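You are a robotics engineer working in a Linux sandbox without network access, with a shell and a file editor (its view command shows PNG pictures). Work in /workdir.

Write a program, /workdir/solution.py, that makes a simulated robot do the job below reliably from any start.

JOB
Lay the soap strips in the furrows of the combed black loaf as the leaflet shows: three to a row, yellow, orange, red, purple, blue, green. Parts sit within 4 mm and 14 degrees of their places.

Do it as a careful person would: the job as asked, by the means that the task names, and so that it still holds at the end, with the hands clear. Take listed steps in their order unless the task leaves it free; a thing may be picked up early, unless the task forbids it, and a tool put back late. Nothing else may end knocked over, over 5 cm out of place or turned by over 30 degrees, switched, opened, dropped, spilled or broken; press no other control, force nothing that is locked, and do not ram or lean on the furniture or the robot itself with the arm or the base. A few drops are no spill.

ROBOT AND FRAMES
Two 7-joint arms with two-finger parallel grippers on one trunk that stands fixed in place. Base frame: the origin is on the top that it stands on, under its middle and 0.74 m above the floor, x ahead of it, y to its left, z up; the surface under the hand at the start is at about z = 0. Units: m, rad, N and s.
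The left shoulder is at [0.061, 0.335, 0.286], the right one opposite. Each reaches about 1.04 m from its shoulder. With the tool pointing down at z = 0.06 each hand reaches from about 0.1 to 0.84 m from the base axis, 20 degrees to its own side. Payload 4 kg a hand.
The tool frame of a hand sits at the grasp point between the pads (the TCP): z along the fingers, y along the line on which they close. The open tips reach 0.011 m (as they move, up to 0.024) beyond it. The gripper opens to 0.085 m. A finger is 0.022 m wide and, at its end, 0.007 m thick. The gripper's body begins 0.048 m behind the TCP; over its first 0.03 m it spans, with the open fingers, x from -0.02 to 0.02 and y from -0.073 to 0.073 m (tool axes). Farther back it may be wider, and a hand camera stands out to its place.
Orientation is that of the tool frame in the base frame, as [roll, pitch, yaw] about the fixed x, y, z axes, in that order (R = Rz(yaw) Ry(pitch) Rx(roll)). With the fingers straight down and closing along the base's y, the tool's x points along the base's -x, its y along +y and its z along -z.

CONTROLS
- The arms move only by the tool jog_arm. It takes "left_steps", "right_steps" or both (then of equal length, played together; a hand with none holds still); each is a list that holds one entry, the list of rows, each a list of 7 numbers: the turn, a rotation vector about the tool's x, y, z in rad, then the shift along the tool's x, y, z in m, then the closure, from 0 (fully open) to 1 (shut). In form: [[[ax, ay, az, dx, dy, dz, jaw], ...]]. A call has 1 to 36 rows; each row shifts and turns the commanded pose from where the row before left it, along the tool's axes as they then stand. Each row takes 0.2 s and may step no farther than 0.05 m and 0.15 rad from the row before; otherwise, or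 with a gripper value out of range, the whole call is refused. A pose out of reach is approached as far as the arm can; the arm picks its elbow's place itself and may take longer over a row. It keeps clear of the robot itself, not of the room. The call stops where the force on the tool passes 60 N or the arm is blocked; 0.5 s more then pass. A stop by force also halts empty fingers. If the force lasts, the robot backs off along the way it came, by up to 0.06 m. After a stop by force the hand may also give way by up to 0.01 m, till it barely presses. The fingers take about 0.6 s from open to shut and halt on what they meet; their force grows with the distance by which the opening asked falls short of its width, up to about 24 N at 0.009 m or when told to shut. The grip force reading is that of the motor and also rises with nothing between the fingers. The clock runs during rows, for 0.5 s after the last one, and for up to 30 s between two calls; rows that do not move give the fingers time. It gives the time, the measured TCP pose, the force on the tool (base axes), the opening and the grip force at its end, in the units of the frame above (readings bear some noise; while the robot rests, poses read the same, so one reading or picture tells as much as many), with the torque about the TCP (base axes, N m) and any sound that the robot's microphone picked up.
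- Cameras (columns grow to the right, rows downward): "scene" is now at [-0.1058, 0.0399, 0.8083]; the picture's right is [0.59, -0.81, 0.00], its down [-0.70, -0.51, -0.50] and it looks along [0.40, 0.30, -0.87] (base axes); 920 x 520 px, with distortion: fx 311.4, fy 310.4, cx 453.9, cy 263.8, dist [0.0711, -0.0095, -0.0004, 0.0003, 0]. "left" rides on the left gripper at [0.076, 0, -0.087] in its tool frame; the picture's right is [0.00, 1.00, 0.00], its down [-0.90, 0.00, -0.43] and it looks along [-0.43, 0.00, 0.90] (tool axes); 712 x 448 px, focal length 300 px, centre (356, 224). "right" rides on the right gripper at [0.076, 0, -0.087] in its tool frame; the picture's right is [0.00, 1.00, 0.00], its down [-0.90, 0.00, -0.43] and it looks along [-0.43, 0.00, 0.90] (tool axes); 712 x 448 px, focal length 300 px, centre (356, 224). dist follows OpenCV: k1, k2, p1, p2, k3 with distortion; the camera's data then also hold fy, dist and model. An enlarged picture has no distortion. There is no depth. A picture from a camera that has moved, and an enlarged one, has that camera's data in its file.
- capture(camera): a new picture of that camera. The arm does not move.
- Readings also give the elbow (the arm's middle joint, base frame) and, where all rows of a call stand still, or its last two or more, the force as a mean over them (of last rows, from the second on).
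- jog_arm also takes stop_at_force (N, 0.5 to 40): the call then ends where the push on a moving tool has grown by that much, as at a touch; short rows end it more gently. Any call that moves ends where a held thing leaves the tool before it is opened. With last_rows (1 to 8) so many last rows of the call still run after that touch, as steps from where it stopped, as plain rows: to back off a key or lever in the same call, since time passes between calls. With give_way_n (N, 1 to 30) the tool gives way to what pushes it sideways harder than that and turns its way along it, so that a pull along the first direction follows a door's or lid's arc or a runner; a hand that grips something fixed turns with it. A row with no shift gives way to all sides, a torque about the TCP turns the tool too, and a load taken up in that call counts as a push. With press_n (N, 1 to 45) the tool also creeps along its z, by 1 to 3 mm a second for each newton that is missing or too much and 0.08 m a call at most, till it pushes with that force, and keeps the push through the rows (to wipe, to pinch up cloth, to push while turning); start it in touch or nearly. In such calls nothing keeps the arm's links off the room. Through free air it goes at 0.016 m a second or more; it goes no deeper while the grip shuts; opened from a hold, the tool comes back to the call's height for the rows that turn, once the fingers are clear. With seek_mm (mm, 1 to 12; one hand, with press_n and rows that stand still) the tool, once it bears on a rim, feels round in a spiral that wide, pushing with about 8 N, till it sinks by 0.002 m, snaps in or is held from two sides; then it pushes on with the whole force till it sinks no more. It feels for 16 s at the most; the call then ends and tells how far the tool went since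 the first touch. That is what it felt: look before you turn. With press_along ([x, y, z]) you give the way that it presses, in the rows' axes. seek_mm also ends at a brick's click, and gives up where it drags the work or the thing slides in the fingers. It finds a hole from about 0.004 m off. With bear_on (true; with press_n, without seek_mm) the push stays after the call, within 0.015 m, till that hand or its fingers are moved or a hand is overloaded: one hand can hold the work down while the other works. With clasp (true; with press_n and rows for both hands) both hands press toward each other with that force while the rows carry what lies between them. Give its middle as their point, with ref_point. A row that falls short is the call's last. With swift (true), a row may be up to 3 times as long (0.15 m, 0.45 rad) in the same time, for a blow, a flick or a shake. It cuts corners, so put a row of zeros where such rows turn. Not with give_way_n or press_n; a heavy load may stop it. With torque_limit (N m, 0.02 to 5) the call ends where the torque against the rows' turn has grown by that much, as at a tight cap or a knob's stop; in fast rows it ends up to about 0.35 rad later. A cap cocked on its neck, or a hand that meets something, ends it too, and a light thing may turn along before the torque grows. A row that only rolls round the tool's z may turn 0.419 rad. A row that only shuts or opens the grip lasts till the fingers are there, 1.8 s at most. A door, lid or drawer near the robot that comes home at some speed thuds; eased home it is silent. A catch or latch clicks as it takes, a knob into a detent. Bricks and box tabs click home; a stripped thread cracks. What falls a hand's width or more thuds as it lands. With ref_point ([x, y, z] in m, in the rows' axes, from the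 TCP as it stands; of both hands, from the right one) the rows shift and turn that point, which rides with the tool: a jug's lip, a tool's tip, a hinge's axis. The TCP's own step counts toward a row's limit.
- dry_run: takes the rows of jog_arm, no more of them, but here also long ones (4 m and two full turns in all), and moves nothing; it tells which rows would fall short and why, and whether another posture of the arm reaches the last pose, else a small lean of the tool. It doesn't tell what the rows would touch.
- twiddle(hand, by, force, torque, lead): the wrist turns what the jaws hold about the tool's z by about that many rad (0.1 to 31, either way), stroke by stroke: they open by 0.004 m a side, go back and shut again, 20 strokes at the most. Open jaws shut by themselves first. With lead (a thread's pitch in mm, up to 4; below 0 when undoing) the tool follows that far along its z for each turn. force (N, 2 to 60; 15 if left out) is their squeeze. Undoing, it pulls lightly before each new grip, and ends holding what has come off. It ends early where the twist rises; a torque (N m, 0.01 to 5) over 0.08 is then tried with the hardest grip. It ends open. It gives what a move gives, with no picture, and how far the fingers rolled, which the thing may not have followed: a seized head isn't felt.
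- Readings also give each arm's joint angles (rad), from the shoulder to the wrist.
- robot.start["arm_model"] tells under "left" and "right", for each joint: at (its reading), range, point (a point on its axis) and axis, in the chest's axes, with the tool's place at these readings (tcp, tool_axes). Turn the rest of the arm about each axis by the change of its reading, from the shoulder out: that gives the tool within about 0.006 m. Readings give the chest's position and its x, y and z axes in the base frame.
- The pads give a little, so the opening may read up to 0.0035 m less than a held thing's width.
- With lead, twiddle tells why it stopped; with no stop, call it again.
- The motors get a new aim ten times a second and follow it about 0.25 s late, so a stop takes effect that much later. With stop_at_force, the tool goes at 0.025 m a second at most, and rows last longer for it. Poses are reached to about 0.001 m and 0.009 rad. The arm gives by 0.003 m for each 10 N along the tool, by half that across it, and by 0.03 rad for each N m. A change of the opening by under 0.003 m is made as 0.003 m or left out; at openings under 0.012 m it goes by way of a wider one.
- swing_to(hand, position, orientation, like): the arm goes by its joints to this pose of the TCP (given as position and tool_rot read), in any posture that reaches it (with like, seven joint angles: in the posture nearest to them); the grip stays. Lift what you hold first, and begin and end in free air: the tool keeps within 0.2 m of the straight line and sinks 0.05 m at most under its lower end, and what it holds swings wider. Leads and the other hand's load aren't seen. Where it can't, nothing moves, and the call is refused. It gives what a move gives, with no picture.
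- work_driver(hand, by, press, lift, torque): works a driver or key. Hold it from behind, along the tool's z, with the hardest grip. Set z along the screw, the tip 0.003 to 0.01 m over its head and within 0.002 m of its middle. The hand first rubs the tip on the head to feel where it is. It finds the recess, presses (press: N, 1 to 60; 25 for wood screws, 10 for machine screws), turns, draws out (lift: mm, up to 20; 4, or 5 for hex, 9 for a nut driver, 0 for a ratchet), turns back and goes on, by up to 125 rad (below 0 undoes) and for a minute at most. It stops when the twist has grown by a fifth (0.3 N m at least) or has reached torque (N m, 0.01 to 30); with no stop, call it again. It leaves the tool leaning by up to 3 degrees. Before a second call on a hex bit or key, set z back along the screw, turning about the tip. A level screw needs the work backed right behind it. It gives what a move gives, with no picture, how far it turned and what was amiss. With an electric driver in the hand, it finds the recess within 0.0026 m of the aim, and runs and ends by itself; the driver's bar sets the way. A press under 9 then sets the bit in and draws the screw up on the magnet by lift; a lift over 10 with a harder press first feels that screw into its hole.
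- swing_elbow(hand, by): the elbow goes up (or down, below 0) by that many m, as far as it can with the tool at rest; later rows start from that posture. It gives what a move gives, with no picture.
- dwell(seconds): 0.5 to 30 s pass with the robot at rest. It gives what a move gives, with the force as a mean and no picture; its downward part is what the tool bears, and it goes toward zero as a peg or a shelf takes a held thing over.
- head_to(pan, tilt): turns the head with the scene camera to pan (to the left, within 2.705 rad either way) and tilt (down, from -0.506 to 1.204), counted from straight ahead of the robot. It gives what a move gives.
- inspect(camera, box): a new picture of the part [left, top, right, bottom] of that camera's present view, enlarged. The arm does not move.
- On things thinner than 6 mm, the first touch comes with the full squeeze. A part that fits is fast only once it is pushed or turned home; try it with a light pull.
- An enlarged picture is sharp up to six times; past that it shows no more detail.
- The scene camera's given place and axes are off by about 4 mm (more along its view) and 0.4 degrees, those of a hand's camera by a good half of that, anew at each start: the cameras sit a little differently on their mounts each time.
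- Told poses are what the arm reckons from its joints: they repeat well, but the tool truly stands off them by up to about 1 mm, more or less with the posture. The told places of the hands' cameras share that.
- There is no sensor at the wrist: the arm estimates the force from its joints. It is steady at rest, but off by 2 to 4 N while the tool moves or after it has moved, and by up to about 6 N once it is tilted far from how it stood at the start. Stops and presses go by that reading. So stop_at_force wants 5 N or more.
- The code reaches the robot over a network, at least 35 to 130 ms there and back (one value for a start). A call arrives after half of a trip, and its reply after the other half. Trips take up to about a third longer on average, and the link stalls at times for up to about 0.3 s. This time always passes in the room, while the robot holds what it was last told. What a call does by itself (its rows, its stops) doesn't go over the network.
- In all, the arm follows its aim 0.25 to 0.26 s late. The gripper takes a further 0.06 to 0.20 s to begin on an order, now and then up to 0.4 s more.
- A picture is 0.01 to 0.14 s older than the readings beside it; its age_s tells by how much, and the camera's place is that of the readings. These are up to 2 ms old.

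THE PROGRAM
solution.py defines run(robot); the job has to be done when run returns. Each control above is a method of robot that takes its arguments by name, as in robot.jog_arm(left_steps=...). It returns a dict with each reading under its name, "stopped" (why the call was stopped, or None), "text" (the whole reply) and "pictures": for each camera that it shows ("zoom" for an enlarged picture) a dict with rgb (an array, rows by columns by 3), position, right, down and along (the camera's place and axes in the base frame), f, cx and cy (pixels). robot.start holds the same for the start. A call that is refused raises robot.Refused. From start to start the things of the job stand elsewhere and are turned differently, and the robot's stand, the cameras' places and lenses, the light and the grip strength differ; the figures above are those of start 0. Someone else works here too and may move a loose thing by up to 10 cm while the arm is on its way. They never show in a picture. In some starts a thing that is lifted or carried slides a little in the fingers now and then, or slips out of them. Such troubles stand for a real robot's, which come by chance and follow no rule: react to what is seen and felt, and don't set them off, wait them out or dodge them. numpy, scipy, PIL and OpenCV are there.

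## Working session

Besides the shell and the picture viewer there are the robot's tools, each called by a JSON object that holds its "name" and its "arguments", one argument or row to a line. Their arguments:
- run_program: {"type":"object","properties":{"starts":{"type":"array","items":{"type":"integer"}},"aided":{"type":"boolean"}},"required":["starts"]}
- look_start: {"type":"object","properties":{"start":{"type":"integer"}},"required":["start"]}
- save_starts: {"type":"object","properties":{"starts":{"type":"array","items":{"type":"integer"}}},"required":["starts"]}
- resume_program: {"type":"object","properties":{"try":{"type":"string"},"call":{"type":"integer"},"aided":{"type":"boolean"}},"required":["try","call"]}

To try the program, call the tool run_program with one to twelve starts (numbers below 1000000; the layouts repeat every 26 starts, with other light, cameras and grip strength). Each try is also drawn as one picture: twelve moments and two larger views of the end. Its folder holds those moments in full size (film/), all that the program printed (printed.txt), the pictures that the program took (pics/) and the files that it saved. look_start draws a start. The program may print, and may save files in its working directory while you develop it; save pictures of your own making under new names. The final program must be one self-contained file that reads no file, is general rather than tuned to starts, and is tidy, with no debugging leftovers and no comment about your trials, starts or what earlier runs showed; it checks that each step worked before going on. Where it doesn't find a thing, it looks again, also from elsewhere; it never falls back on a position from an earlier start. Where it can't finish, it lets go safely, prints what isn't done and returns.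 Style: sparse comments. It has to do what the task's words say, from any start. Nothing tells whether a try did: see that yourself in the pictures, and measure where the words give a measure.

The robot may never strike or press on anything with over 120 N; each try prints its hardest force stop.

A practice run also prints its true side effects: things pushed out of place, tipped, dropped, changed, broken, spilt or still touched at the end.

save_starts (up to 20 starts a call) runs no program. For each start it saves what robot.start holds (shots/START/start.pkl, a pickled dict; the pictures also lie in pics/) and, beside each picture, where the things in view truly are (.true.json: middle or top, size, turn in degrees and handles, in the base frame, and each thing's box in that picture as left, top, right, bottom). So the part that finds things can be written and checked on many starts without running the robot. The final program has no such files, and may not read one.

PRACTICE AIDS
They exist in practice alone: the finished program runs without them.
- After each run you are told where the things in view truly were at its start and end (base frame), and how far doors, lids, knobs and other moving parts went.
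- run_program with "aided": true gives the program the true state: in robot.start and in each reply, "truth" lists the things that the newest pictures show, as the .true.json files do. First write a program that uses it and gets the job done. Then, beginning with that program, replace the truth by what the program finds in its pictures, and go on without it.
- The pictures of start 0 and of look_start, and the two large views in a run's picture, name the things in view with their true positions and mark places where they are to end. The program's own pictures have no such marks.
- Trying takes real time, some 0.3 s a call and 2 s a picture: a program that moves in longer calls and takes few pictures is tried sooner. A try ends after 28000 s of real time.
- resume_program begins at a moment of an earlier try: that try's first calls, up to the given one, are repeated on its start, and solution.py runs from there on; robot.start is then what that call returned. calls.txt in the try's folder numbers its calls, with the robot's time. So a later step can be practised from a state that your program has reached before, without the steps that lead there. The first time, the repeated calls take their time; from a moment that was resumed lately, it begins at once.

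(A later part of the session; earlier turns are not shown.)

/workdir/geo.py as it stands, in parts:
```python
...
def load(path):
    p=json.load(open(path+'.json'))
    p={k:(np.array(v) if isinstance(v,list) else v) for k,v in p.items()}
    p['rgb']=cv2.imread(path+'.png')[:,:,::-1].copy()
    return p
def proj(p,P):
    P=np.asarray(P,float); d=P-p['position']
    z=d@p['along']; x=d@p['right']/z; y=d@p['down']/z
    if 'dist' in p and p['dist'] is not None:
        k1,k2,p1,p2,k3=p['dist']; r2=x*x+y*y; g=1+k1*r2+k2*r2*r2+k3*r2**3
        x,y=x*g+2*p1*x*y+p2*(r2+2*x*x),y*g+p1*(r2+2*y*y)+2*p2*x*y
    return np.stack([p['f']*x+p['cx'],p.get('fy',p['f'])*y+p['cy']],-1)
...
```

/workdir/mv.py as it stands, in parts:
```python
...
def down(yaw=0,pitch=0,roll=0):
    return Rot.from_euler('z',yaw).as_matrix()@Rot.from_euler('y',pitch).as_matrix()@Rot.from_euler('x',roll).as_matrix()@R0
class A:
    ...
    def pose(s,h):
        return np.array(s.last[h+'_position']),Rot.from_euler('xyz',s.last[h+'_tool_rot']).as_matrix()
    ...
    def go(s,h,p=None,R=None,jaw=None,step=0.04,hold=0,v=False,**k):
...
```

```bash
cd /workdir; cat mont.py; python mont.py v/m.png 5 0.42 $(for i in $(seq 0 24); do echo shots/$i/pics/000_left.png; done); cat shots/3/pics/000_left.json; cat runs/012_start8/calls.txt | head -20
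```

```text
import sys,cv2,numpy as np
def mont(files,out,cols,scale=1.0):
    ims=[cv2.imread(f) if isinstance(f,str) else f for f in files]
    h,w=ims[0].shape[:2]; h=int(h*scale);w=int(w*scale)
    ims=[cv2.resize(i,(w,h),interpolation=cv2.INTER_AREA) for i in ims]
    for i,f in zip(ims,files):
        if isinstance(f,str): cv2.putText(i,f.split('/')[-1][:-4],(4,14),0,0.45,(255,0,255),1)
    while len(ims)%cols: ims.append(np.zeros_like(ims[0]))
    cv2.imwrite(out,np.vstack([np.hstack(ims[i:i+cols]) for i in range(0,len(ims),cols)]))
if __name__=='__main__': mont(sys.argv[4:],sys.argv[1],int(sys.argv[2]),float(sys.argv[3]))
{"position": [0.3289, 0.4795, 0.3953], "right": [-0.0009, 1.0, -0.0004], "down": [0.9025, 0.001, 0.4307], "along": [0.4307, 0.0001, -0.9025], "f": 299.6, "cx": 356.0, "cy": 224.0, "age_s": 0.043}1 2.1 s head_to
2 2.1 s capture
3 5.8 s jog_arm
4 5.8 s capture
5 7.0 s jog_arm
6 7.0 s capture
7 10.4 s jog_arm
8 10.4 s capture
9 12.4 s jog_arm
10 12.5 s capture
11 13.8 s jog_arm
12 13.9 s capture
13 15.4 s jog_arm
14 15.5 s capture
15 17.4 s jog_arm
16 17.5 s capture
17 19.0 s jog_arm
18 19.1 s capture
19 21.2 s jog_arm
20 21.2 s capture
```

View /workdir/v/m.png

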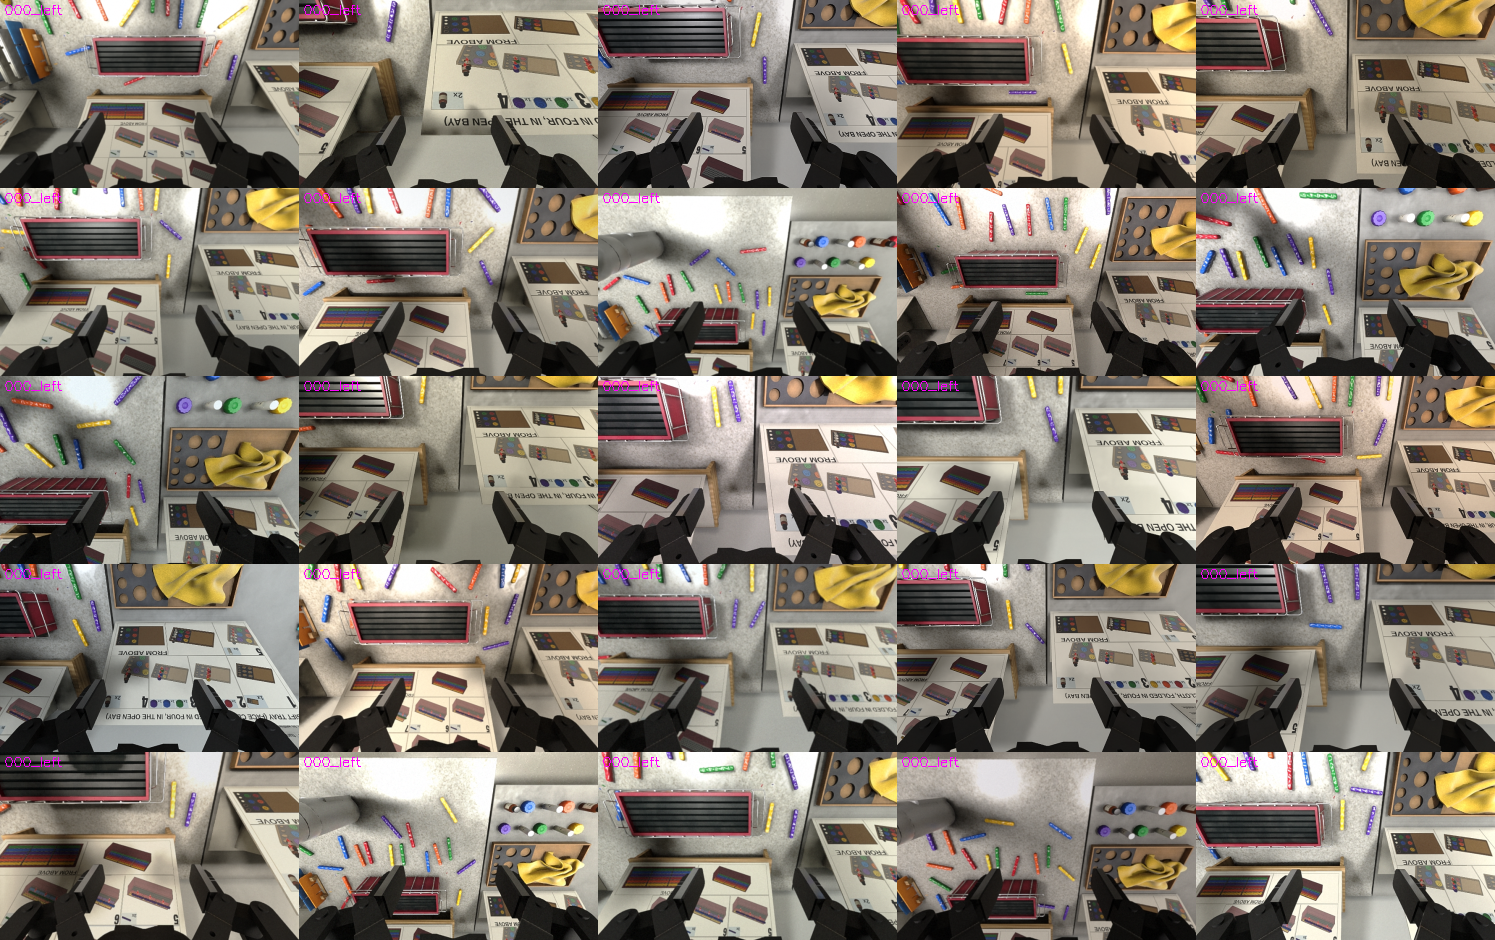

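```bash
cd /workdir; cat mv.py > solution.py; cat >> solution.py <<'E'
def run(robot):
    a=A(robot)
    def green():
        T=[t for t in robot.capture(camera='left')['truth'] if 'strip' in t['name'] and t['centre'][0]>0.46 and t['centre'][1]>-0.1]
        print([(t['name'][:5],t['centre'],t['yaw'],t['tilt']) for t in T]); return T
    a.go('right',[0.45,-0.2,0.25],down(0.9,0,0))
    a.go('left',[0.49,0.15,0.2],down(0,0.05))
    t=min(green(),key=lambda t:t['centre'][1]); c=np.array(t['centre']); y=np.radians(t['yaw']); d=np.array([np.cos(y),np.sin(y),0]); d*=np.sign(d[1])
    R=down(0,0.06)
    tip=lambda z,s=0:np.r_[(c+s*d)[:2],z]-R[:,2]*0.0235
    a.go('left',tip(0.14),R,jaw=0.6); green()
    a.go('left',tip(0.022),step=0.02,v=True); green(); robot.capture(camera='right')
    for z in (0.017,0.016,0.015,0.014,0.013):
        a.go('left',tip(z),hold=2,v=True)
    green()
    for s in (0.02,0.06,0.12,0.2):
        a.go('left',tip(0.013,s),step=0.008,v=True); green()
    a.go('left',tip(0.14,0.2)); green()
    print('.'*300)
E
```

```text
(no output)
```

{"name": "run_program", "arguments": {
  "starts": [8],
  "aided": true
}}

```text
start 8: the program crashed; ended at 4 s after 3 calls; force stops 0; side effects: none; picture: runs/013_start8/film.png
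truly, at the start (base frame, m): yellow soap strip middle [0.088, -0.159, 0.007], turned 77.0 degrees; yellow soap strip middle [0.304, 0.32, 0.007], turned -18.0 degrees; yellow soap strip middle [0.361, 0.379, 0.007], turned -13.0 degrees; orange soap strip middle [0.15, 0.019, 0.007], turned 69.0 degrees; orange soap strip middle [0.22, -0.078, 0.007], turned -3.0 degrees; orange soap strip middle [0.48, -0.148, 0.007], turned -79.0 degrees; red soap strip middle [0.149, -0.265, 0.007], turned -166.0 degrees; red soap strip middle [0.24, 0.142, 0.007], turned 1.0 degrees; red soap strip middle [0.26, 0.014, 0.007], turned -11.0 degrees; purple soap strip middle [0.092, 0.165, 0.007], turned 129.0 degrees; purple soap strip middle [0.177, 0.388, 0.007], turned 13.0 degrees; purple soap strip middle [0.239, 0.075, 0.007], turned 13.0 degrees; blue soap strip middle [0.222, 0.209, 0.007], turned 12.0 degrees; blue soap strip middle [0.209, -0.139, 0.007], turned 19.0 degrees; blue soap strip middle [0.391, -0.254, 0.007], turned 1.0 degrees; green soap strip middle [0.409, -0.167, 0.007], turned -70.0 degrees
truly, at the end (base frame, m): yellow soap strip middle [0.088, -0.159, 0.007], turned 77.0 degrees; yellow soap strip middle [0.304, 0.32, 0.007], turned -18.0 degrees; yellow soap strip middle [0.361, 0.379, 0.007], turned -13.0 degrees; orange soap strip middle [0.15, 0.019, 0.007], turned 69.0 degrees; orange soap strip middle [0.22, -0.078, 0.007], turned -3.0 degrees; orange soap strip middle [0.48, -0.148, 0.007], turned -79.0 degrees; red soap strip middle [0.149, -0.265, 0.007], turned -166.0 degrees; red soap strip middle [0.24, 0.142, 0.007], turned 1.0 degrees; red soap strip middle [0.26, 0.014, 0.007], turned -11.0 degrees; purple soap strip middle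 [0.092, 0.165, 0.007], turned 129.0 degrees; purple soap strip middle [0.177, 0.388, 0.007], turned 13.0 degrees; purple soap strip middle [0.239, 0.075, 0.007], turned 13.0 degrees; blue soap strip middle [0.222, 0.209, 0.007], turned 12.0 degrees; blue soap strip middle [0.209, -0.139, 0.007], turned 19.0 degrees; blue soap strip middle [0.391, -0.254, 0.007], turned 1.0 degrees; green soap strip middle [0.409, -0.167, 0.007], turned -70.0 degrees
[]
Traceback (most recent call last):
  File "solution.py", line 43, in run
    t=min(green(),key=lambda t:t['centre'][1]); c=np.array(t['centre']); y=np.radians(t['yaw']); d=np.array([np.cos(y),np.sin(y),0]); d*=np.sign(d[1])
ValueError: min() iterable argument is empty
```

```bash
cd /workdir; cat > truth.py <<'E'
import json,pickle,numpy as np
M=pickle.load(open('/workdir/mould.pkl','rb'))
def mould(s):
    y=M[s%26][1]; return np.array([0.389,min((.081,.131,.181,.281,.381,.481),key=lambda a:abs(a-y))])
def strips(s):
    o={}
    for c in('scene','left','right'):
        for t in json.load(open(f'/workdir/shots/{s}/pics/000_{c}.true.json'))['things']:
            if 'strip' in t['name']: o[tuple(t['centre'])]=(t['name'].split()[0],*t['centre'][:2],t['yaw'])
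    return list(o.values())
if __name__=='__main__':
    for s in range(26):
        m=mould(s);S=strips(s)
        print(s,m[1],len(S),[(n,round(x-m[0],3),round(y-m[1],3),a) for n,x,y,a in S if x-m[0]>0.05 and abs(y-m[1])<.25])
E
python truth.py
```

```text
0 0.481 16 [('red', np.float64(0.101), np.float64(-0.057), -67.0)]
1 0.081 16 [('purple', np.float64(0.052), np.float64(0.237), 158.0)]
2 0.081 16 []
3 0.281 16 [('purple', np.float64(0.118), np.float64(0.117), -90.0)]
4 0.281 16 [('blue', np.float64(0.077), np.float64(-0.246), 70.0)]
5 0.281 16 [('red', np.float64(0.075), np.float64(-0.237), 30.0)]
6 0.081 16 [('red', np.float64(0.112), np.float64(-0.076), -86.0)]
7 0.481 16 []
8 0.081 16 [('orange', np.float64(0.091), np.float64(-0.229), -79.0)]
9 0.481 16 [('yellow', np.float64(0.061), np.float64(0.231), 12.0), ('orange', np.float64(0.105), np.float64(-0.007), 100.0)]
10 0.481 16 [('yellow', np.float64(0.117), np.float64(0.241), -169.0)]
11 0.081 16 [('orange', np.float64(0.096), np.float64(-0.18), -83.0)]
12 0.281 16 [('orange', np.float64(0.065), np.float64(-0.236), -13.0)]
13 0.281 16 [('orange', np.float64(0.095), np.float64(-0.215), -9.0)]
14 0.081 16 [('red', np.float64(0.098), np.float64(0.04), 77.0)]
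15 0.181 16 [('yellow', np.float64(0.066), np.float64(0.229), -166.0), ('blue', np.float64(0.115), np.float64(-0.246), 5.0)]
16 0.381 16 []
17 0.081 16 []
18 0.181 16 []
19 0.081 16 [('orange', np.float64(0.095), np.float64(-0.243), 19.0), ('blue', np.float64(0.098), np.float64(0.223), -94.0)]
20 0.081 16 [('yellow', np.float64(0.062), np.float64(0.219), 1.0)]
21 0.481 16 [('yellow', np.float64(0.068), np.float64(0.243), -6.0), ('purple', np.float64(0.091), np.float64(0.054), 92.0)]
22 0.281 16 []
23 0.481 16 [('red', np.float64(0.078), np.float64(-0.231), -166.0), ('purple', np.float64(0.1), np.float64(0.186), -102.0)]
24 0.281 16 []
25 0.131 16 [('red', np.float64(0.059), np.float64(-0.22), 8.0)]
```

```bash
cd /workdir; sed -i "s/a.go('left',\[0.49,0.15,0.2\],down(0,0.05))/a.go('left',[0.49,0.05,0.2],down(0,0.05))/; s/a.go('right',\[0.45,-0.2,0.25\],down(0.9,0,0))/a.go('right',[0.45,-0.3,0.2],down(-1.3,0.0,0)); a.go('right',[0.47,-0.3,0.2],down(-1.5,0.25,0))/; s/R=down(0,0.06)/R=down(0,0.0)/" solution.py; grep -n "go(" solution.py | tail -12
```

```text
21:    def go(s,h,p=None,R=None,jaw=None,step=0.04,hold=0,v=False,**k):
41:    a.go('right',[0.45,-0.3,0.2],down(-1.3,0.0,0)); a.go('right',[0.47,-0.3,0.2],down(-1.5,0.25,0))
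42:    a.go('left',[0.49,0.05,0.2],down(0,0.05))
46:    a.go('left',tip(0.14),R,jaw=0.6); green()
47:    a.go('left',tip(0.022),step=0.02,v=True); green(); robot.capture(camera='right')
49:        a.go('left',tip(z),hold=2,v=True)
52:        a.go('left',tip(0.013,s),step=0.008,v=True); green()
53:    a.go('left',tip(0.14,0.2)); green()
```

{"name": "run_program", "arguments": {
  "starts": [6],
  "aided": true
}}

```text
start 6: the program ran to its end; ended at 26 s after 25 calls; force stops 0; side effects: none; picture: runs/014_start6/film.png
truly, at the start (base frame, m): yellow soap strip middle [0.253, 0.028, 0.007], turned -2.0 degrees; yellow soap strip middle [0.103, 0.207, 0.007], turned -84.0 degrees; yellow soap strip middle [0.369, 0.328, 0.007], turned 136.0 degrees; orange soap strip middle [0.264, 0.189, 0.007], turned -15.0 degrees; orange soap strip middle [0.268, -0.077, 0.007], turned 24.0 degrees; orange soap strip middle [0.375, -0.163, 0.007], turned 171.0 degrees; red soap strip middle [0.125, -0.082, 0.007], turned 24.0 degrees; red soap strip middle [0.254, 0.089, 0.007], turned 15.0 degrees; red soap strip middle [0.501, 0.005, 0.007], turned -86.0 degrees; purple soap strip middle [0.262, 0.336, 0.007], turned 46.0 degrees; purple soap strip middle [0.473, 0.359, 0.007], turned -151.0 degrees; purple soap strip middle [0.253, -0.013, 0.007], turned 9.0 degrees; blue soap strip middle [0.261, 0.234, 0.007], turned -4.0 degrees; blue soap strip middle [0.321, -0.246, 0.007], turned 22.0 degrees; blue soap strip middle [0.531, -0.238, 0.007], turned 121.0 degrees; green soap strip middle [0.179, -0.168, 0.007], turned 144.0 degrees
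truly, at the end (base frame, m): yellow soap strip middle [0.253, 0.028, 0.007], turned -2.0 degrees; yellow soap strip middle [0.103, 0.207, 0.007], turned -84.0 degrees; yellow soap strip middle [0.369, 0.328, 0.007], turned 136.0 degrees; orange soap strip middle [0.264, 0.189, 0.007], turned -15.0 degrees; orange soap strip middle [0.268, -0.077, 0.007], turned 24.0 degrees; orange soap strip middle [0.375, -0.163, 0.007], turned 171.0 degrees; red soap strip middle [0.125, -0.082, 0.007], turned 24.0 degrees; red soap strip middle [0.254, 0.089, 0.007], turned 15.0 degrees; red soap strip middle [0.495, 0.143, 0.007], turned -86.0 degrees; purple soap strip middle [0.262, 0.336, 0.007], turned 46.0 degrees; purple soap strip middle [0.473, 0.359, 0.007], turned -151.0 degrees; purple soap strip middle [0.253, -0.013, 0.007], turned 9.0 degrees; blue soap strip middle [0.261, 0.234, 0.007], turned -4.0 degrees; blue soap strip middle [0.321, -0.246, 0.007], turned 22.0 degrees; blue soap strip middle [0.531, -0.238, 0.007], turned 121.0 degrees; green soap strip middle [0.179, -0.168, 0.007], turned 144.0 degrees
[('red s', [0.501, 0.005, 0.007], -86.0, 0), ('purpl', [0.473, 0.359, 0.007], -151.0, 0)]
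[('red s', [0.501, 0.005, 0.007], -86.0, 0), ('purpl', [0.473, 0.359, 0.007], -151.0, 0)]
l [0.501  0.005  0.0455] err [ 0.1 -0.8  0.6] [0 3 0] w 0.034 F [0.3, 2.5, -0.4] 0.0  
[('red s', [0.501, 0.005, 0.007], -86.0, 0), ('purpl', [0.473, 0.359, 0.007], -151.0, 0)]
l [0.501  0.005  0.0405] err [ 0.  -0.7 -0.4] [0 3 0] w 0.034 F [0.0, 2.2, -1.1] 0.1  
l [0.501  0.005  0.0395] err [ 0.1 -0.6 -0.4] [0 3 0] w 0.034 F [-0.3, 1.1, -1.5] 0.0  
l [0.501  0.005  0.0385] err [-0.1 -0.6  0.1] [ 1  2 -1] w 0.034 F [0.9, 0.1, -1.0] 0.0  
l [0.501  0.005  0.0375] err [ 0.  -0.9  0.6] [-2  0 -1] w 0.034 F [0.4, 0.2, -1.5] 0.0  
l [0.501  0.005  0.0365] err [ 0.  -0.9  1.2] [-2  0 -1] w 0.0337 F [0.0, 1.3, 2.2] 0.1  
[('red s', [0.501, 0.005, 0.007], -87.0, 0), ('purpl', [0.473, 0.359, 0.007], -151.0, 0)]
l [0.4996 0.025  0.0365] err [-0.7 -0.3  1.1] [-2  2  2] w 0.034 F [-0.9, -1.0, 1.6] 0.0  
[('red s', [0.5, 0.019, 0.007], -86.0, 0), ('purpl', [0.473, 0.359, 0.007], -151.0, 0)]
l [0.4968 0.0649 0.0365] err [-0.2 -0.3  1.1] [-2  0 -1] w 0.034 F [1.2, -0.6, 3.5] 0.0  
[('purpl', [0.473, 0.359, 0.007], -151.0, 0)]
l [0.4926 0.1247 0.0365] err [-0.  -0.5  0.9] [-5  0 -1] w 0.034 F [1.0, 0.2, 2.2] 1.3  
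[('purpl', [0.473, 0.359, 0.007], -151.0, 0)]
l [0.487  0.2045 0.0365] err [-0.   0.5  1.1] [-5  0  2] w 0.0343 F [2.4, -2.9, 3.6] 1.2  
[('purpl', [0.473, 0.359, 0.007], -151.0, 0)]
[('red s', [0.495, 0.143, 0.007], -86.0, 0), ('purpl', [0.473, 0.359, 0.007], -151.0, 0)]
............................................................................................................................................................................................................................................................................................................
```

```bash
cd /workdir; ls runs/014_start6/pics/*.png; python mont.py v/m.png 3 0.7 runs/014_start6/pics/0{05,07,08,14,16,18,20,22,24}_*.png 2>&1 | tail -1
```

```text
runs/014_start6/pics/000_left.png
runs/014_start6/pics/000_right.png
runs/014_start6/pics/000_scene.png
runs/014_start6/pics/005_left.png
runs/014_start6/pics/007_left.png
runs/014_start6/pics/009_left.png
runs/014_start6/pics/010_right.png
runs/014_start6/pics/017_left.png
runs/014_start6/pics/019_left.png
runs/014_start6/pics/022_left.png
runs/014_start6/pics/024_left.png
runs/014_start6/pics/027_left.png
runs/014_start6/pics/029_left.png
```

```bash
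cd /workdir; python mont.py v/m.png 3 0.7 runs/014_start6/pics/0{05,07,09,10,17,22,24,27,29}_*.png
```

```text
(no output)
```

View /workdir/v/m.png

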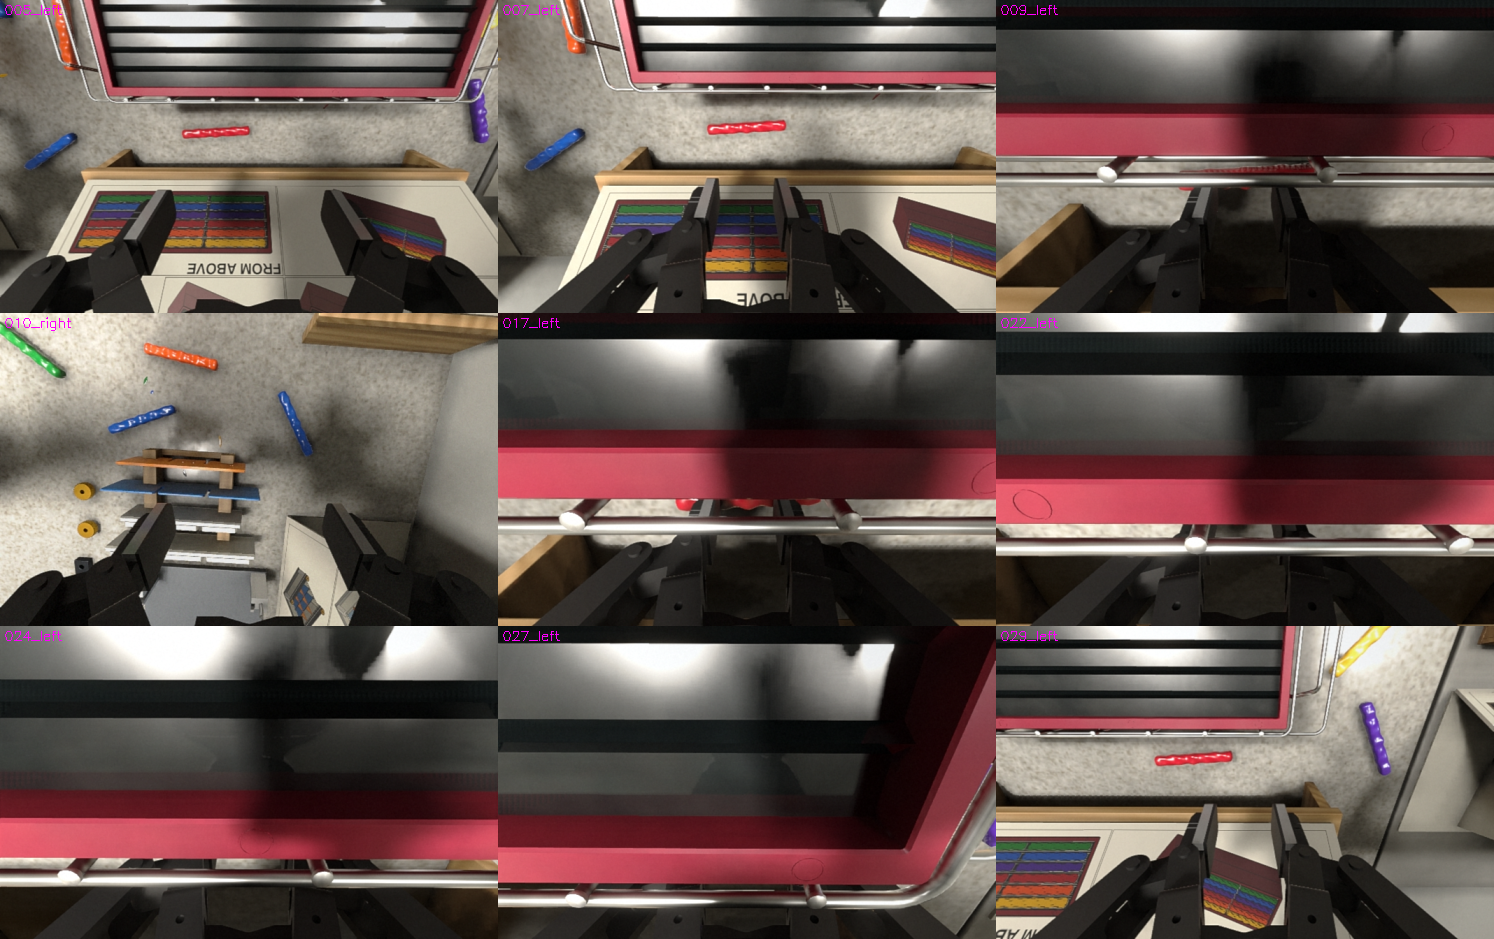

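```bash
cd /workdir; cat mv.py > solution.py; cat >> solution.py <<'E'
def run(robot):
    a=A(robot); log=[]
    def T(c):
        L=[t for t in robot.capture(camera='left')['truth'] if 'strip' in t['name']]
        return min(L,key=lambda t:np.linalg.norm(np.array(t['centre'][:2])-c[:2]))
    def axis(t):
        y=np.radians(t['yaw']); return np.array(t['centre']),np.array([np.cos(y),np.sin(y),0]),np.array([-np.sin(y),np.cos(y),0]),y
    a.go('right',[0.25,-0.6,0.33],down(-0.9,0,0))
    a.go('left',[0.3,0.05,0.2],down(0))
    def P(c,z,k=0.0244): return np.r_[c[:2],z+k]
    # drag
    t=T(np.array([.253,.028])); c,d,n,y=axis(t); R=down(y+np.pi/2)
    a.go('left',P(c,.08),R,jaw=.6)
    for z,s in ((.013,-.03),(.012,.03),(.010,-.03)):
        a.go('left',P(c,.02,.0235)); a.go('left',P(c,z,.0235),hold=2); F=a.last['left_ft_force'][2]
        a.go('left',P(c+s*d,z,.0235),step=.008); a.go('left',P(c+s*d,.03))
        t=T(c+s*d); log.append(f"drag z{z} F{F} {np.round((t['centre']-c)@d/s,2)} {t['yaw']} {t['tilt']}"); c,d,n,y=axis(t)
    # push
    a.go('left',P(c+.062*d,.03),jaw=1); a.go('left',P(c+.062*d,.007))
    for s in (.02,-.02,-.06):
        a.go('left',P(c+s*d,.007),step=.008); t=T(c+(s-.055)*d); log.append(f"push {s} {np.round((t['centre']-c)@d,3)} {np.round((t['centre']-c)@n,3)} {t['yaw']} {t['tilt']}")
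    a.go('left',P(c+s*d,.08))
    # roll under the tips
    t=T(np.array([.254,.089])); c,d,n,y=axis(t); R=down(y+np.pi/2)
    a.go('left',P(c-.008*n,.08),R,jaw=.85); a.go('left',P(c-.008*n,.02));a.go('left',P(c-.008*n,.0128),hold=2)
    o=[]
    for s in np.arange(-.004,.021,.004):
        a.go('left',P(c+s*n,.0128),step=.004); t=T(c); o.append((round(s*1000),t['tilt'],round((t['centre']-c)@n*1000),a.last['left_ft_force'][2]))
    a.go('left',P(c+s*n,.08)); t=T(c); log.append(f'top {o} end {t["tilt"]}')
    # side push
    for c0,z in (((.264,.189),.011),((.268,-.077),.009)):
        t=T(np.array(c0)); c,d,n,y=axis(t); R=down(y)
        a.go('left',P(c-.018*n,.08),R,jaw=1); a.go('left',P(c-.018*n,z)); o=[]
        for s in np.arange(-.012,.017,.004):
            a.go('left',P(c+s*n,z),step=.004); t=T(c); o.append((round(s*1000),t['tilt'],round((t['centre']-c)@n*1000)))
        a.go('left',P(c+s*n,.08)); t=T(c); log.append(f'side {z} {o} end {t["tilt"]}')
        a.go('left',P(c+s*n,.15))
    print('\n'.join(log))
E
```

```text
(no output)
```

{"name": "run_program", "arguments": {
  "starts": [6],
  "aided": true
}}

```text
start 6: the program ran to its end; ended at 72 s after 92 calls; force stops 0; side effects: none; picture: runs/015_start6/film.png
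truly, at the start (base frame, m): yellow soap strip middle [0.253, 0.028, 0.007], turned -2.0 degrees; yellow soap strip middle [0.103, 0.207, 0.007], turned -84.0 degrees; yellow soap strip middle [0.369, 0.328, 0.007], turned 136.0 degrees; orange soap strip middle [0.264, 0.189, 0.007], turned -15.0 degrees; orange soap strip middle [0.268, -0.077, 0.007], turned 24.0 degrees; orange soap strip middle [0.375, -0.163, 0.007], turned 171.0 degrees; red soap strip middle [0.125, -0.082, 0.007], turned 24.0 degrees; red soap strip middle [0.254, 0.089, 0.007], turned 15.0 degrees; red soap strip middle [0.501, 0.005, 0.007], turned -86.0 degrees; purple soap strip middle [0.262, 0.336, 0.007], turned 46.0 degrees; purple soap strip middle [0.473, 0.359, 0.007], turned -151.0 degrees; purple soap strip middle [0.253, -0.013, 0.007], turned 9.0 degrees; blue soap strip middle [0.261, 0.234, 0.007], turned -4.0 degrees; blue soap strip middle [0.321, -0.246, 0.007], turned 22.0 degrees; blue soap strip middle [0.531, -0.238, 0.007], turned 121.0 degrees; green soap strip middle [0.179, -0.168, 0.007], turned 144.0 degrees
truly, at the end (base frame, m): yellow soap strip middle [0.135, 0.028, 0.007], turned -2.0 degrees; yellow soap strip middle [0.103, 0.207, 0.007], turned -84.0 degrees; yellow soap strip middle [0.369, 0.328, 0.007], turned 136.0 degrees; orange soap strip middle [0.271, 0.216, 0.007], turned -14.0 degrees; orange soap strip middle [0.256, -0.052, 0.007], turned 24.0 degrees; orange soap strip middle [0.375, -0.163, 0.007], turned 171.0 degrees; red soap strip middle [0.125, -0.082, 0.007], turned 24.0 degrees; red soap strip middle [0.246, 0.116, 0.007], turned 15.0 degrees; purple soap strip middle [0.262, 0.336, 0.007], turned 46.0 degrees; purple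 soap strip middle [0.473, 0.359, 0.007], turned -151.0 degrees; purple soap strip middle [0.253, -0.013, 0.007], turned 9.0 degrees; blue soap strip middle [0.262, 0.236, 0.007], turned -7.0 degrees; blue soap strip middle [0.321, -0.246, 0.007], turned 22.0 degrees; blue soap strip middle [0.531, -0.238, 0.007], turned 121.0 degrees; green soap strip middle [0.179, -0.168, 0.007], turned 144.0 degrees; green soap strip middle [0.103, 0.103, 0.007], turned -110.0 degrees
l [0.237  0.027  0.0355] err [ 0.2 -0.1  2.1] [ 0  1 -2] w 0.034 F [-1.4, -0.4, 5.6] 0.3  
l [0.267  0.026  0.0355] err [-1.3 -1.1  2.1] [ 0  4 -5] w 0.0347 F [-2.6, -0.2, 9.5] 2.3  
l [0.256  0.026  0.0335] err [ 0.1 -0.2  4. ] [ 0 -2 -1] w 0.034 F [0.5, 2.6, 11.2] 0.9  
l [0.226  0.027  0.0335] err [ 0.5 -1.6  3.9] [-4 -3  0] w 0.0347 F [0.7, 0.8, 10.0] 1.0  
l [0.3    0.0228 0.0544] err [-1.9 -1.7  1.4] [ 0 -4 -5] w 0.0 F [-4.6, -2.2, 1.8] 23.6  
l [0.3    0.0228 0.0314] err [-2.4 -4.9 16.5] [-11 -66   2] w 0.0 F [-15.5, 2.8, 33.7] 23.6  
l [0.258  0.0243 0.0314] err [ 5.9 -2.8  6.7] [ -7 -10   2] w 0.0 F [8.1, 1.5, 12.6] 23.7  
l [0.218  0.0257 0.0314] err [ 5.7 -3.4  6.9] [ -7 -10   2] w 0.0 F [7.3, 1.2, 17.2] 23.4  
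l [0.178  0.0271 0.0314] err [ 5.4 -3.7  7.2] [-9 -8  4] w 0.0 F [7.2, -1.1, 15.7] 23.7  
l [0.255  0.0851 0.0372] err [ 0.9 -2.   1.9] [-5 -2 -2] w 0.0129 F [0.8, -2.3, 4.3] 0.0  
l [0.254  0.089  0.0372] err [ 0.8 -2.2  1.7] [-7 -2 -2] w 0.0129 F [1.0, -2.5, 4.0] 0.0  
l [0.253  0.0929 0.0372] err [ 1.  -2.4  1.8] [-7 -2  0] w 0.0129 F [0.2, -2.5, 2.2] 0.1  
l [0.2519 0.0967 0.0372] err [ 0.1 -1.7  1.5] [-5 -1 -2] w 0.0129 F [0.7, -3.4, 4.0] 0.2  
l [0.2509 0.1006 0.0372] err [ 0.  -2.1  2. ] [-5 -1 -2] w 0.0129 F [1.5, -2.9, 2.6] 0.1  
l [0.2499 0.1045 0.0372] err [ 0.1 -2.8  1.8] [-7 -1 -1] w 0.0129 F [2.4, -1.4, 2.6] 0.1  
l [0.2488 0.1083 0.0372] err [ 0.2 -2.3  1.7] [-7 -1 -1] w 0.0129 F [0.5, -3.0, 3.4] 0.1  
drag z0.013 F0.1 0.53 -2.0 0
drag z0.012 F5.6 0.63 -2.0 0
drag z0.01 F11.2 0.6 -2.0 0
push 0.02 -0.024 0.0 -2.0 0
push -0.02 -0.06 -0.001 -2.0 0
push -0.06 -0.1 -0.001 -2.0 0
top [(-4, 0, 3, 4.3), (0, 0, 7, 4.0), (4, 1, 10, 2.2), (8, 0, 16, 4.0), (12, 0, 20, 2.6), (16, 1, 23, 2.6), (20, 0, 27, 3.4)] end 0
side 0.011 [(-12, 0, 0), (-8, 0, 3), (-4, 0, 7), (0, 0, 11), (4, 0, 16), (8, 0, 20), (12, 0, 24), (16, 0, 28)] end 0
side 0.009 [(-12, 0, 0), (-8, 0, 4), (-4, 0, 8), (0, 0, 12), (4, 0, 17), (8, 0, 20), (12, 0, 24), (16, 0, 28)] end 0
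```

```bash
cd /workdir
cat mv.py > solution.py; cat >> solution.py <<'E'
def run(robot):
    a=A(robot); log=[]
    def T(c):
        L=[t for t in robot.capture(camera='left')['truth'] if 'strip' in t['name']]
        return min(L,key=lambda t:np.linalg.norm(np.array(t['centre'][:2])-c[:2]))
    def axis(t):
        y=np.radians(t['yaw']); y=(y+np.pi/2)%np.pi-np.pi/2; return np.array(t['centre']),np.array([np.cos(y),np.sin(y),0]),np.array([-np.sin(y),np.cos(y),0]),y
    a.go('right',[0.25,-0.6,0.33],down(-0.9,0,0))
    a.go('left',[0.3,0.1,0.2],down(0))
    def P(c,z,k=0.0244): return np.r_[c[:2],z+k]
    home=np.array([.245,.11,0]); t=T(home)
    def grasp(t):
        c,d,n,y=axis(t); a.go('left',P(c,.05),down(y),jaw=.7); a.go('left',P(c,.0065),step=.02); a.go('left',jaw=1,hold=3); w=a.last['left_grip_width']
        a.go('left',P(c,.03),step=.02); return w,T(c)['tilt']
    grasp(t)
    # shape pictures
    a.go('left',[.26,.0,.25],down(0))
    a.go('right',[.25,-.45,.33],down(-np.pi/2+.3,0)); 
    try:
        a.go('right',[.26,-.2,.24],down(-np.pi/2,1.1))
        def shot():
            r=robot.capture(camera='right')['pictures']['right']; p,R=a.pose('left'); v=p+R[:,2]*.0244-np.array(r['position'])
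            u=r['f']*(v@r['right'])/(v@r['along'])+356; w=r['f']*(v@r['down'])/(v@r['along'])+224
            robot.inspect(camera='right',box=[int(u-70),int(max(0,w-44)),int(u+70),int(max(0,w-44)+88)])
        shot(); a.go('left',R=down(-np.pi/2)); shot(); a.go('left',R=down(0))
    except Exception as e: print(e)
    a.go('right',[.25,-.45,.33],down(-np.pi/2+.3,0))
    a.go('left',P(home,.1),down(0)); a.go('left',P(home,.007)); a.go('left',jaw=.75,hold=2); a.go('left',P(home,.08)); t=T(home)
    for th in (35,35,35,35,45,45,45,45,55,55,55):
        w,ti=grasp(t); r=np.radians(th); R=down(0,0,-r)
        z=max((w/2+.009)*np.sin(r),.0065*np.cos(r)+w/2*np.sin(r)-.001)+.001
        tip=np.r_[home[:2],z]
        a.go('left',tip+[0,0,.02]-R[:,2]*.0244,R); a.go('left',tip-R[:,2]*.0244,step=.01); F=a.last['left_ft_force'][2]
        a.go('left',jaw=1-(w+.005)/.0853,hold=3)
        a.go('left',tip-R[:,2]*.05,step=.01); a.go('left',P(home,.07),down(0),jaw=.7)
        t=T(home); robot.inspect(camera='left',box=[276,100,436,300]); log.append(f"{th}: w {w} held {ti} F {F} -> {t['tilt']} {t['centre']} {t['yaw']}")
    print('\n'.join(log))
E
```

```text
(no output)
```

{"name": "run_program", "arguments": {
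  "starts": [6],
  "aided": true
}}

```text
start 6: the program ran to its end; ended at 150 s after 155 calls; force stops 0; side effects: none; picture: runs/016_start6/film.png
truly, at the start (base frame, m): yellow soap strip middle [0.253, 0.028, 0.007], turned -2.0 degrees; yellow soap strip middle [0.103, 0.207, 0.007], turned -84.0 degrees; yellow soap strip middle [0.369, 0.328, 0.007], turned 136.0 degrees; orange soap strip middle [0.264, 0.189, 0.007], turned -15.0 degrees; orange soap strip middle [0.268, -0.077, 0.007], turned 24.0 degrees; orange soap strip middle [0.375, -0.163, 0.007], turned 171.0 degrees; red soap strip middle [0.125, -0.082, 0.007], turned 24.0 degrees; red soap strip middle [0.254, 0.089, 0.007], turned 15.0 degrees; red soap strip middle [0.501, 0.005, 0.007], turned -86.0 degrees; purple soap strip middle [0.262, 0.336, 0.007], turned 46.0 degrees; purple soap strip middle [0.473, 0.359, 0.007], turned -151.0 degrees; purple soap strip middle [0.253, -0.013, 0.007], turned 9.0 degrees; blue soap strip middle [0.261, 0.234, 0.007], turned -4.0 degrees; blue soap strip middle [0.321, -0.246, 0.007], turned 22.0 degrees; blue soap strip middle [0.531, -0.238, 0.007], turned 121.0 degrees; green soap strip middle [0.179, -0.168, 0.007], turned 144.0 degrees
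truly, at the end (base frame, m): yellow soap strip middle [0.253, 0.028, 0.007], turned -2.0 degrees; yellow soap strip middle [0.103, 0.207, 0.007], turned -84.0 degrees; yellow soap strip middle [0.369, 0.328, 0.007], turned 136.0 degrees; orange soap strip middle [0.264, 0.189, 0.007], turned -15.0 degrees; orange soap strip middle [0.268, -0.077, 0.007], turned 24.0 degrees; orange soap strip middle [0.375, -0.163, 0.007], turned 171.0 degrees; red soap strip middle [0.125, -0.082, 0.007], turned 24.0 degrees; red soap strip middle [0.25, 0.11, 0.006], turned 0.0 degrees; purple soap strip middle [0.262, 0.336, 0.007], turned 46.0 degrees; purple soap strip middle [0.473, 0.359, 0.007], turned -151.0 degrees; purple soap strip middle [0.253, -0.013, 0.007], turned 9.0 degrees; blue soap strip middle [0.261, 0.234, 0.007], turned -4.0 degrees; blue soap strip middle [0.321, -0.246, 0.007], turned 22.0 degrees; blue soap strip middle [0.531, -0.238, 0.007], turned 121.0 degrees; green soap strip middle [0.179, -0.168, 0.007], turned 144.0 degrees; green soap strip middle [0.118, 0.092, 0.007], turned -88.0 degrees
, -1.6, -1.3] 30.2  ['left hand out of reach, approached as far as the arm can: row 2 (row 2: joint 4 at its end (1 is at the shoulder); short by 0.009 m and 0.0 rad)']
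l [0.245 0.151 0.043] err [  4.7 -31.8   4.4] [7 4 0] w 0.0195 F [0.3, 0.1, -2.1] 0.1  ['left hand out of reach, approached as far as the arm can: row 1 (row 1: joint 4 at its end (1 is at the shoulder); short by 0.005 m and 0.0 rad)']
l [0.245  0.13   0.0483] err [  4.5 -16.    4.2] [673   8  -7] w 0.0145 F [2.6, 1.5, 0.0] 29.6  ['left hand out of reach, approached as far as the arm can: row 3 (row 3: joint 4 at its end (1 is at the shoulder); short by 0.004 m and 0.122 rad)']
l [0.245  0.13   0.0283] err [  4.8 -14.8  21.9] [0 0 2] w 0.0145 F [0.8, -0.9, -1.7] 30.0  ['left hand out of reach, approached as far as the arm can: row 1 (row 1: joint 4 at its end (1 is at the shoulder); short by 0.007 m and 0.0 rad)']
l [0.245 0.151 0.043] err [  4.8 -31.6   6.5] [2 0 0] w 0.0195 F [1.4, 0.6, -1.7] 0.0  ['left hand out of reach, approached as far as the arm can: row 1 (row 1: joint 4 at its end (1 is at the shoulder); short by 0.006 m and 0.0 rad)']
l [0.245  0.13   0.0483] err [  5.  -16.8   4.6] [663  10  -7] w 0.0145 F [0.3, 1.1, -1.3] 29.8  ['left hand out of reach, approached as far as the arm can: row 3 (row 3: joint 4 at its end (1 is at the shoulder); short by 0.004 m and 0.122 rad)']
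l [0.245  0.13   0.0283] err [  6.  -13.2  19.6] [0 0 0] w 0.0145 F [1.5, 1.9, -1.0] 29.8  ['left hand out of reach, approached as far as the arm can: row 2 (row 2: joint 4 at its end (1 is at the shoulder); short by 0.009 m and 0.0 rad)']
l [0.245 0.151 0.043] err [  6.4 -30.9   4.7] [7 4 0] w 0.0195 F [0.4, 1.1, -1.6] 0.1  ['left hand out of reach, approached as far as the arm can: row 1 (row 1: joint 4 at its end (1 is at the shoulder); short by 0.005 m and 0.0 rad)']
35: w 0.0129 held 0 F -1.5 -> 90 [0.246, 0.095, 0.006] 0.0
35: w 0.0145 held 90 F -2.8 -> 90 [0.246, 0.102, 0.006] 0.0
35: w 0.0145 held 90 F -1.5 -> 0 [0.247, 0.117, 0.007] 0.0
35: w 0.0129 held 0 F -2.4 -> 90 [0.247, 0.1, 0.006] 0.0
45: w 0.0145 held 90 F -1.2 -> 0 [0.247, 0.117, 0.007] 0.0
45: w 0.0129 held 0 F -1.2 -> 90 [0.249, 0.1, 0.006] 0.0
45: w 0.0145 held 90 F -2.6 -> 90 [0.248, 0.104, 0.006] 0.0
45: w 0.0145 held 90 F -0.7 -> 90 [0.248, 0.106, 0.006] 0.0
55: w 0.0145 held 90 F -1.3 -> 90 [0.25, 0.108, 0.006] 0.0
55: w 0.0145 held 90 F -1.7 -> 90 [0.25, 0.108, 0.006] 0.0
55: w 0.0145 held 90 F -1.0 -> 90 [0.25, 0.11, 0.006] 0.0
```

```bash
cd /workdir; ls runs/016_start6/pics/*zoom*.png; python mont.py v/m.png 2 1 $(ls runs/016_start6/pics/*zoom*.png | head -2);  python mont.py v/m2.png 6 0.5 $(ls runs/016_start6/pics/*zoom*.png | sed -n 3,8p)
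```

```text
runs/016_start6/pics/016_zoom.png
runs/016_start6/pics/019_zoom.png
runs/016_start6/pics/042_zoom.png
runs/016_start6/pics/056_zoom.png
runs/016_start6/pics/070_zoom.png
runs/016_start6/pics/083_zoom.png
runs/016_start6/pics/097_zoom.png
runs/016_start6/pics/111_zoom.png
runs/016_start6/pics/125_zoom.png
runs/016_start6/pics/139_zoom.png
runs/016_start6/pics/152_zoom.png
runs/016_start6/pics/166_zoom.png
runs/016_start6/pics/179_zoom.png
```

View /workdir/v/m.png

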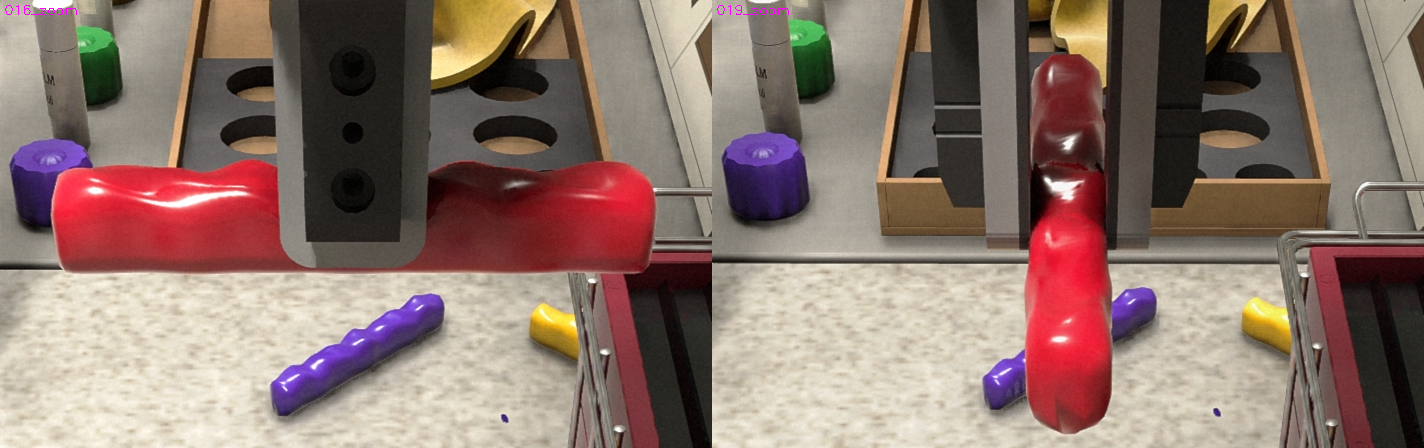

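View /workdir/v/m2.png

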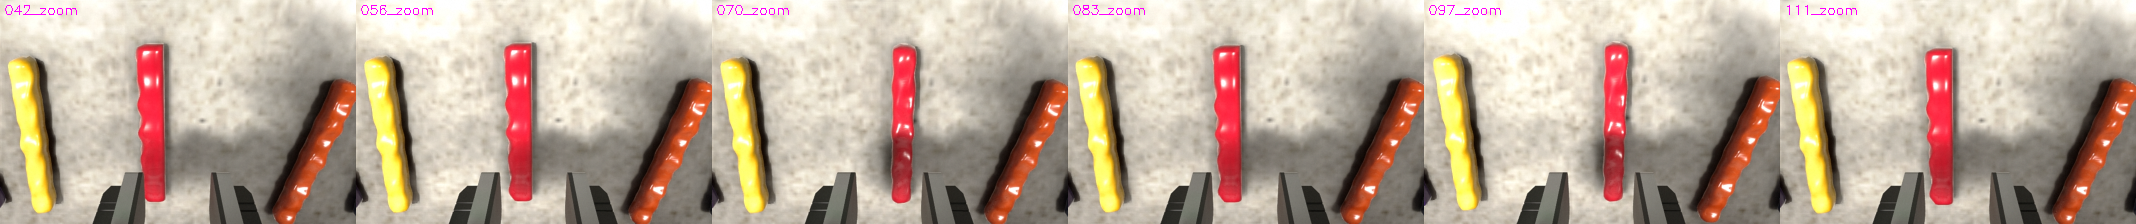

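```bash
cd /workdir
cat > col.py <<'E'
from geo import *
import truth
from collections import defaultdict
def grey(im):
    f=im[::4,::4].reshape(-1,3).astype(np.float32); mx=f.max(1); mn=f.min(1)
    ok=(mx>70)&(mx<235)&(mx-mn<0.3*mx)
    g=np.median(f[ok]/f[ok].mean(1,keepdims=True),0); return g
H=defaultdict(list); G=[]
for s in range(26):
  for c in('left','right','scene'):
    p=load(f'shots/{s}/pics/000_{c}'); g=grey(p['rgb']); G.append(g)
    hsv=cv2.cvtColor((p['rgb']/g/255).astype(np.float32),cv2.COLOR_RGB2HSV)
    for t in json.load(open(f'shots/{s}/pics/000_{c}.true.json'))['things']:
        if 'strip' not in t['name'] or c=='scene': continue
        a=np.radians(t['yaw']); P=np.array(t['centre'])+np.linspace(-.04,.04,40)[:,None]*[np.cos(a),np.sin(a),0]
        uv=np.round(proj(p,P)-.5).astype(int)
        if uv.min()<2 or uv[:,0].max()>709 or uv[:,1].max()>240: continue
        x=hsv[uv[:,1],uv[:,0]]; x[:,0]=(x[:,0]+40)%360-40
        if np.median(x[:,1])<.3: continue
        H[t['name'].split()[0]].append(np.r_[np.median(x,0),np.percentile(x[:,0],[10,90]),np.percentile(x[:,1],20),s])
np.set_printoptions(precision=2,suppress=True,linewidth=150)
print(np.min(G,0),np.max(G,0))
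for k,v in H.items():
    v=np.array(v); print(k,len(v)); print(np.percentile(v[:,:6],[0,5,50,95,100],axis=0).T.round(2).tolist())
E
python col.py
```

```text
[0.96 0.99 0.88] [1.11 1.03 1.02]
yellow 36
[[-7.8, 31.79, 54.72, 68.44, 69.2], [0.32, 0.36, 0.56, 0.77, 0.87], [0.43, 0.55, 0.9, 0.98, 1.01], [-12.9, -11.45, 48.09, 60.5, 64.42], [42.95, 44.83, 63.07, 80.06, 82.53], [0.16, 0.21, 0.39, 0.62, 0.84]]
orange 32
[[-11.63, -0.94, 14.13, 18.15, 19.56], [0.34, 0.35, 0.62, 0.72, 0.8], [0.53, 0.59, 0.86, 0.95, 0.97], [-14.38, -13.03, 10.36, 16.2, 17.91], [0.46, 13.25, 16.83, 24.14, 85.87], [0.07, 0.2, 0.42, 0.63, 0.77]]
red 33
[[-9.9, -8.9, -6.79, -3.59, -2.53], [0.39, 0.43, 0.61, 0.76, 0.8], [0.28, 0.36, 0.71, 0.96, 0.96], [-19.11, -17.65, -11.03, -6.09, -5.41], [-7.16, -6.64, -4.67, 267.52, 284.2], [0.16, 0.17, 0.41, 0.71, 0.78]]
purple 47
[[252.14, 252.95, 254.78, 257.71, 258.69], [0.32, 0.43, 0.51, 0.66, 0.67], [0.3, 0.51, 0.8, 0.96, 1.04], [-18.23, 211.56, 250.56, 254.33, 257.21], [254.83, 256.17, 257.92, 259.31, 261.01], [0.02, 0.17, 0.38, 0.5, 0.65]]
blue 45
[[-1.92, 218.2, 220.9, 224.37, 226.07], [0.41, 0.5, 0.7, 0.8, 0.83], [0.12, 0.28, 0.83, 1.07, 1.1], [-14.8, 209.34, 218.58, 222.87, 224.67], [219.84, 220.77, 223.42, 227.52, 229.06], [0.29, 0.34, 0.54, 0.74, 0.77]]
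green 10
[[123.58, 124.93, 133.85, 135.57, 135.65], [0.36, 0.37, 0.5, 0.61, 0.62], [0.24, 0.26, 0.66, 0.76, 0.78], [-4.84, 49.47, 132.04, 133.75, 133.77], [128.46, 129.76, 139.73, 147.53, 151.5], [0.24, 0.26, 0.33, 0.56, 0.59]]
```

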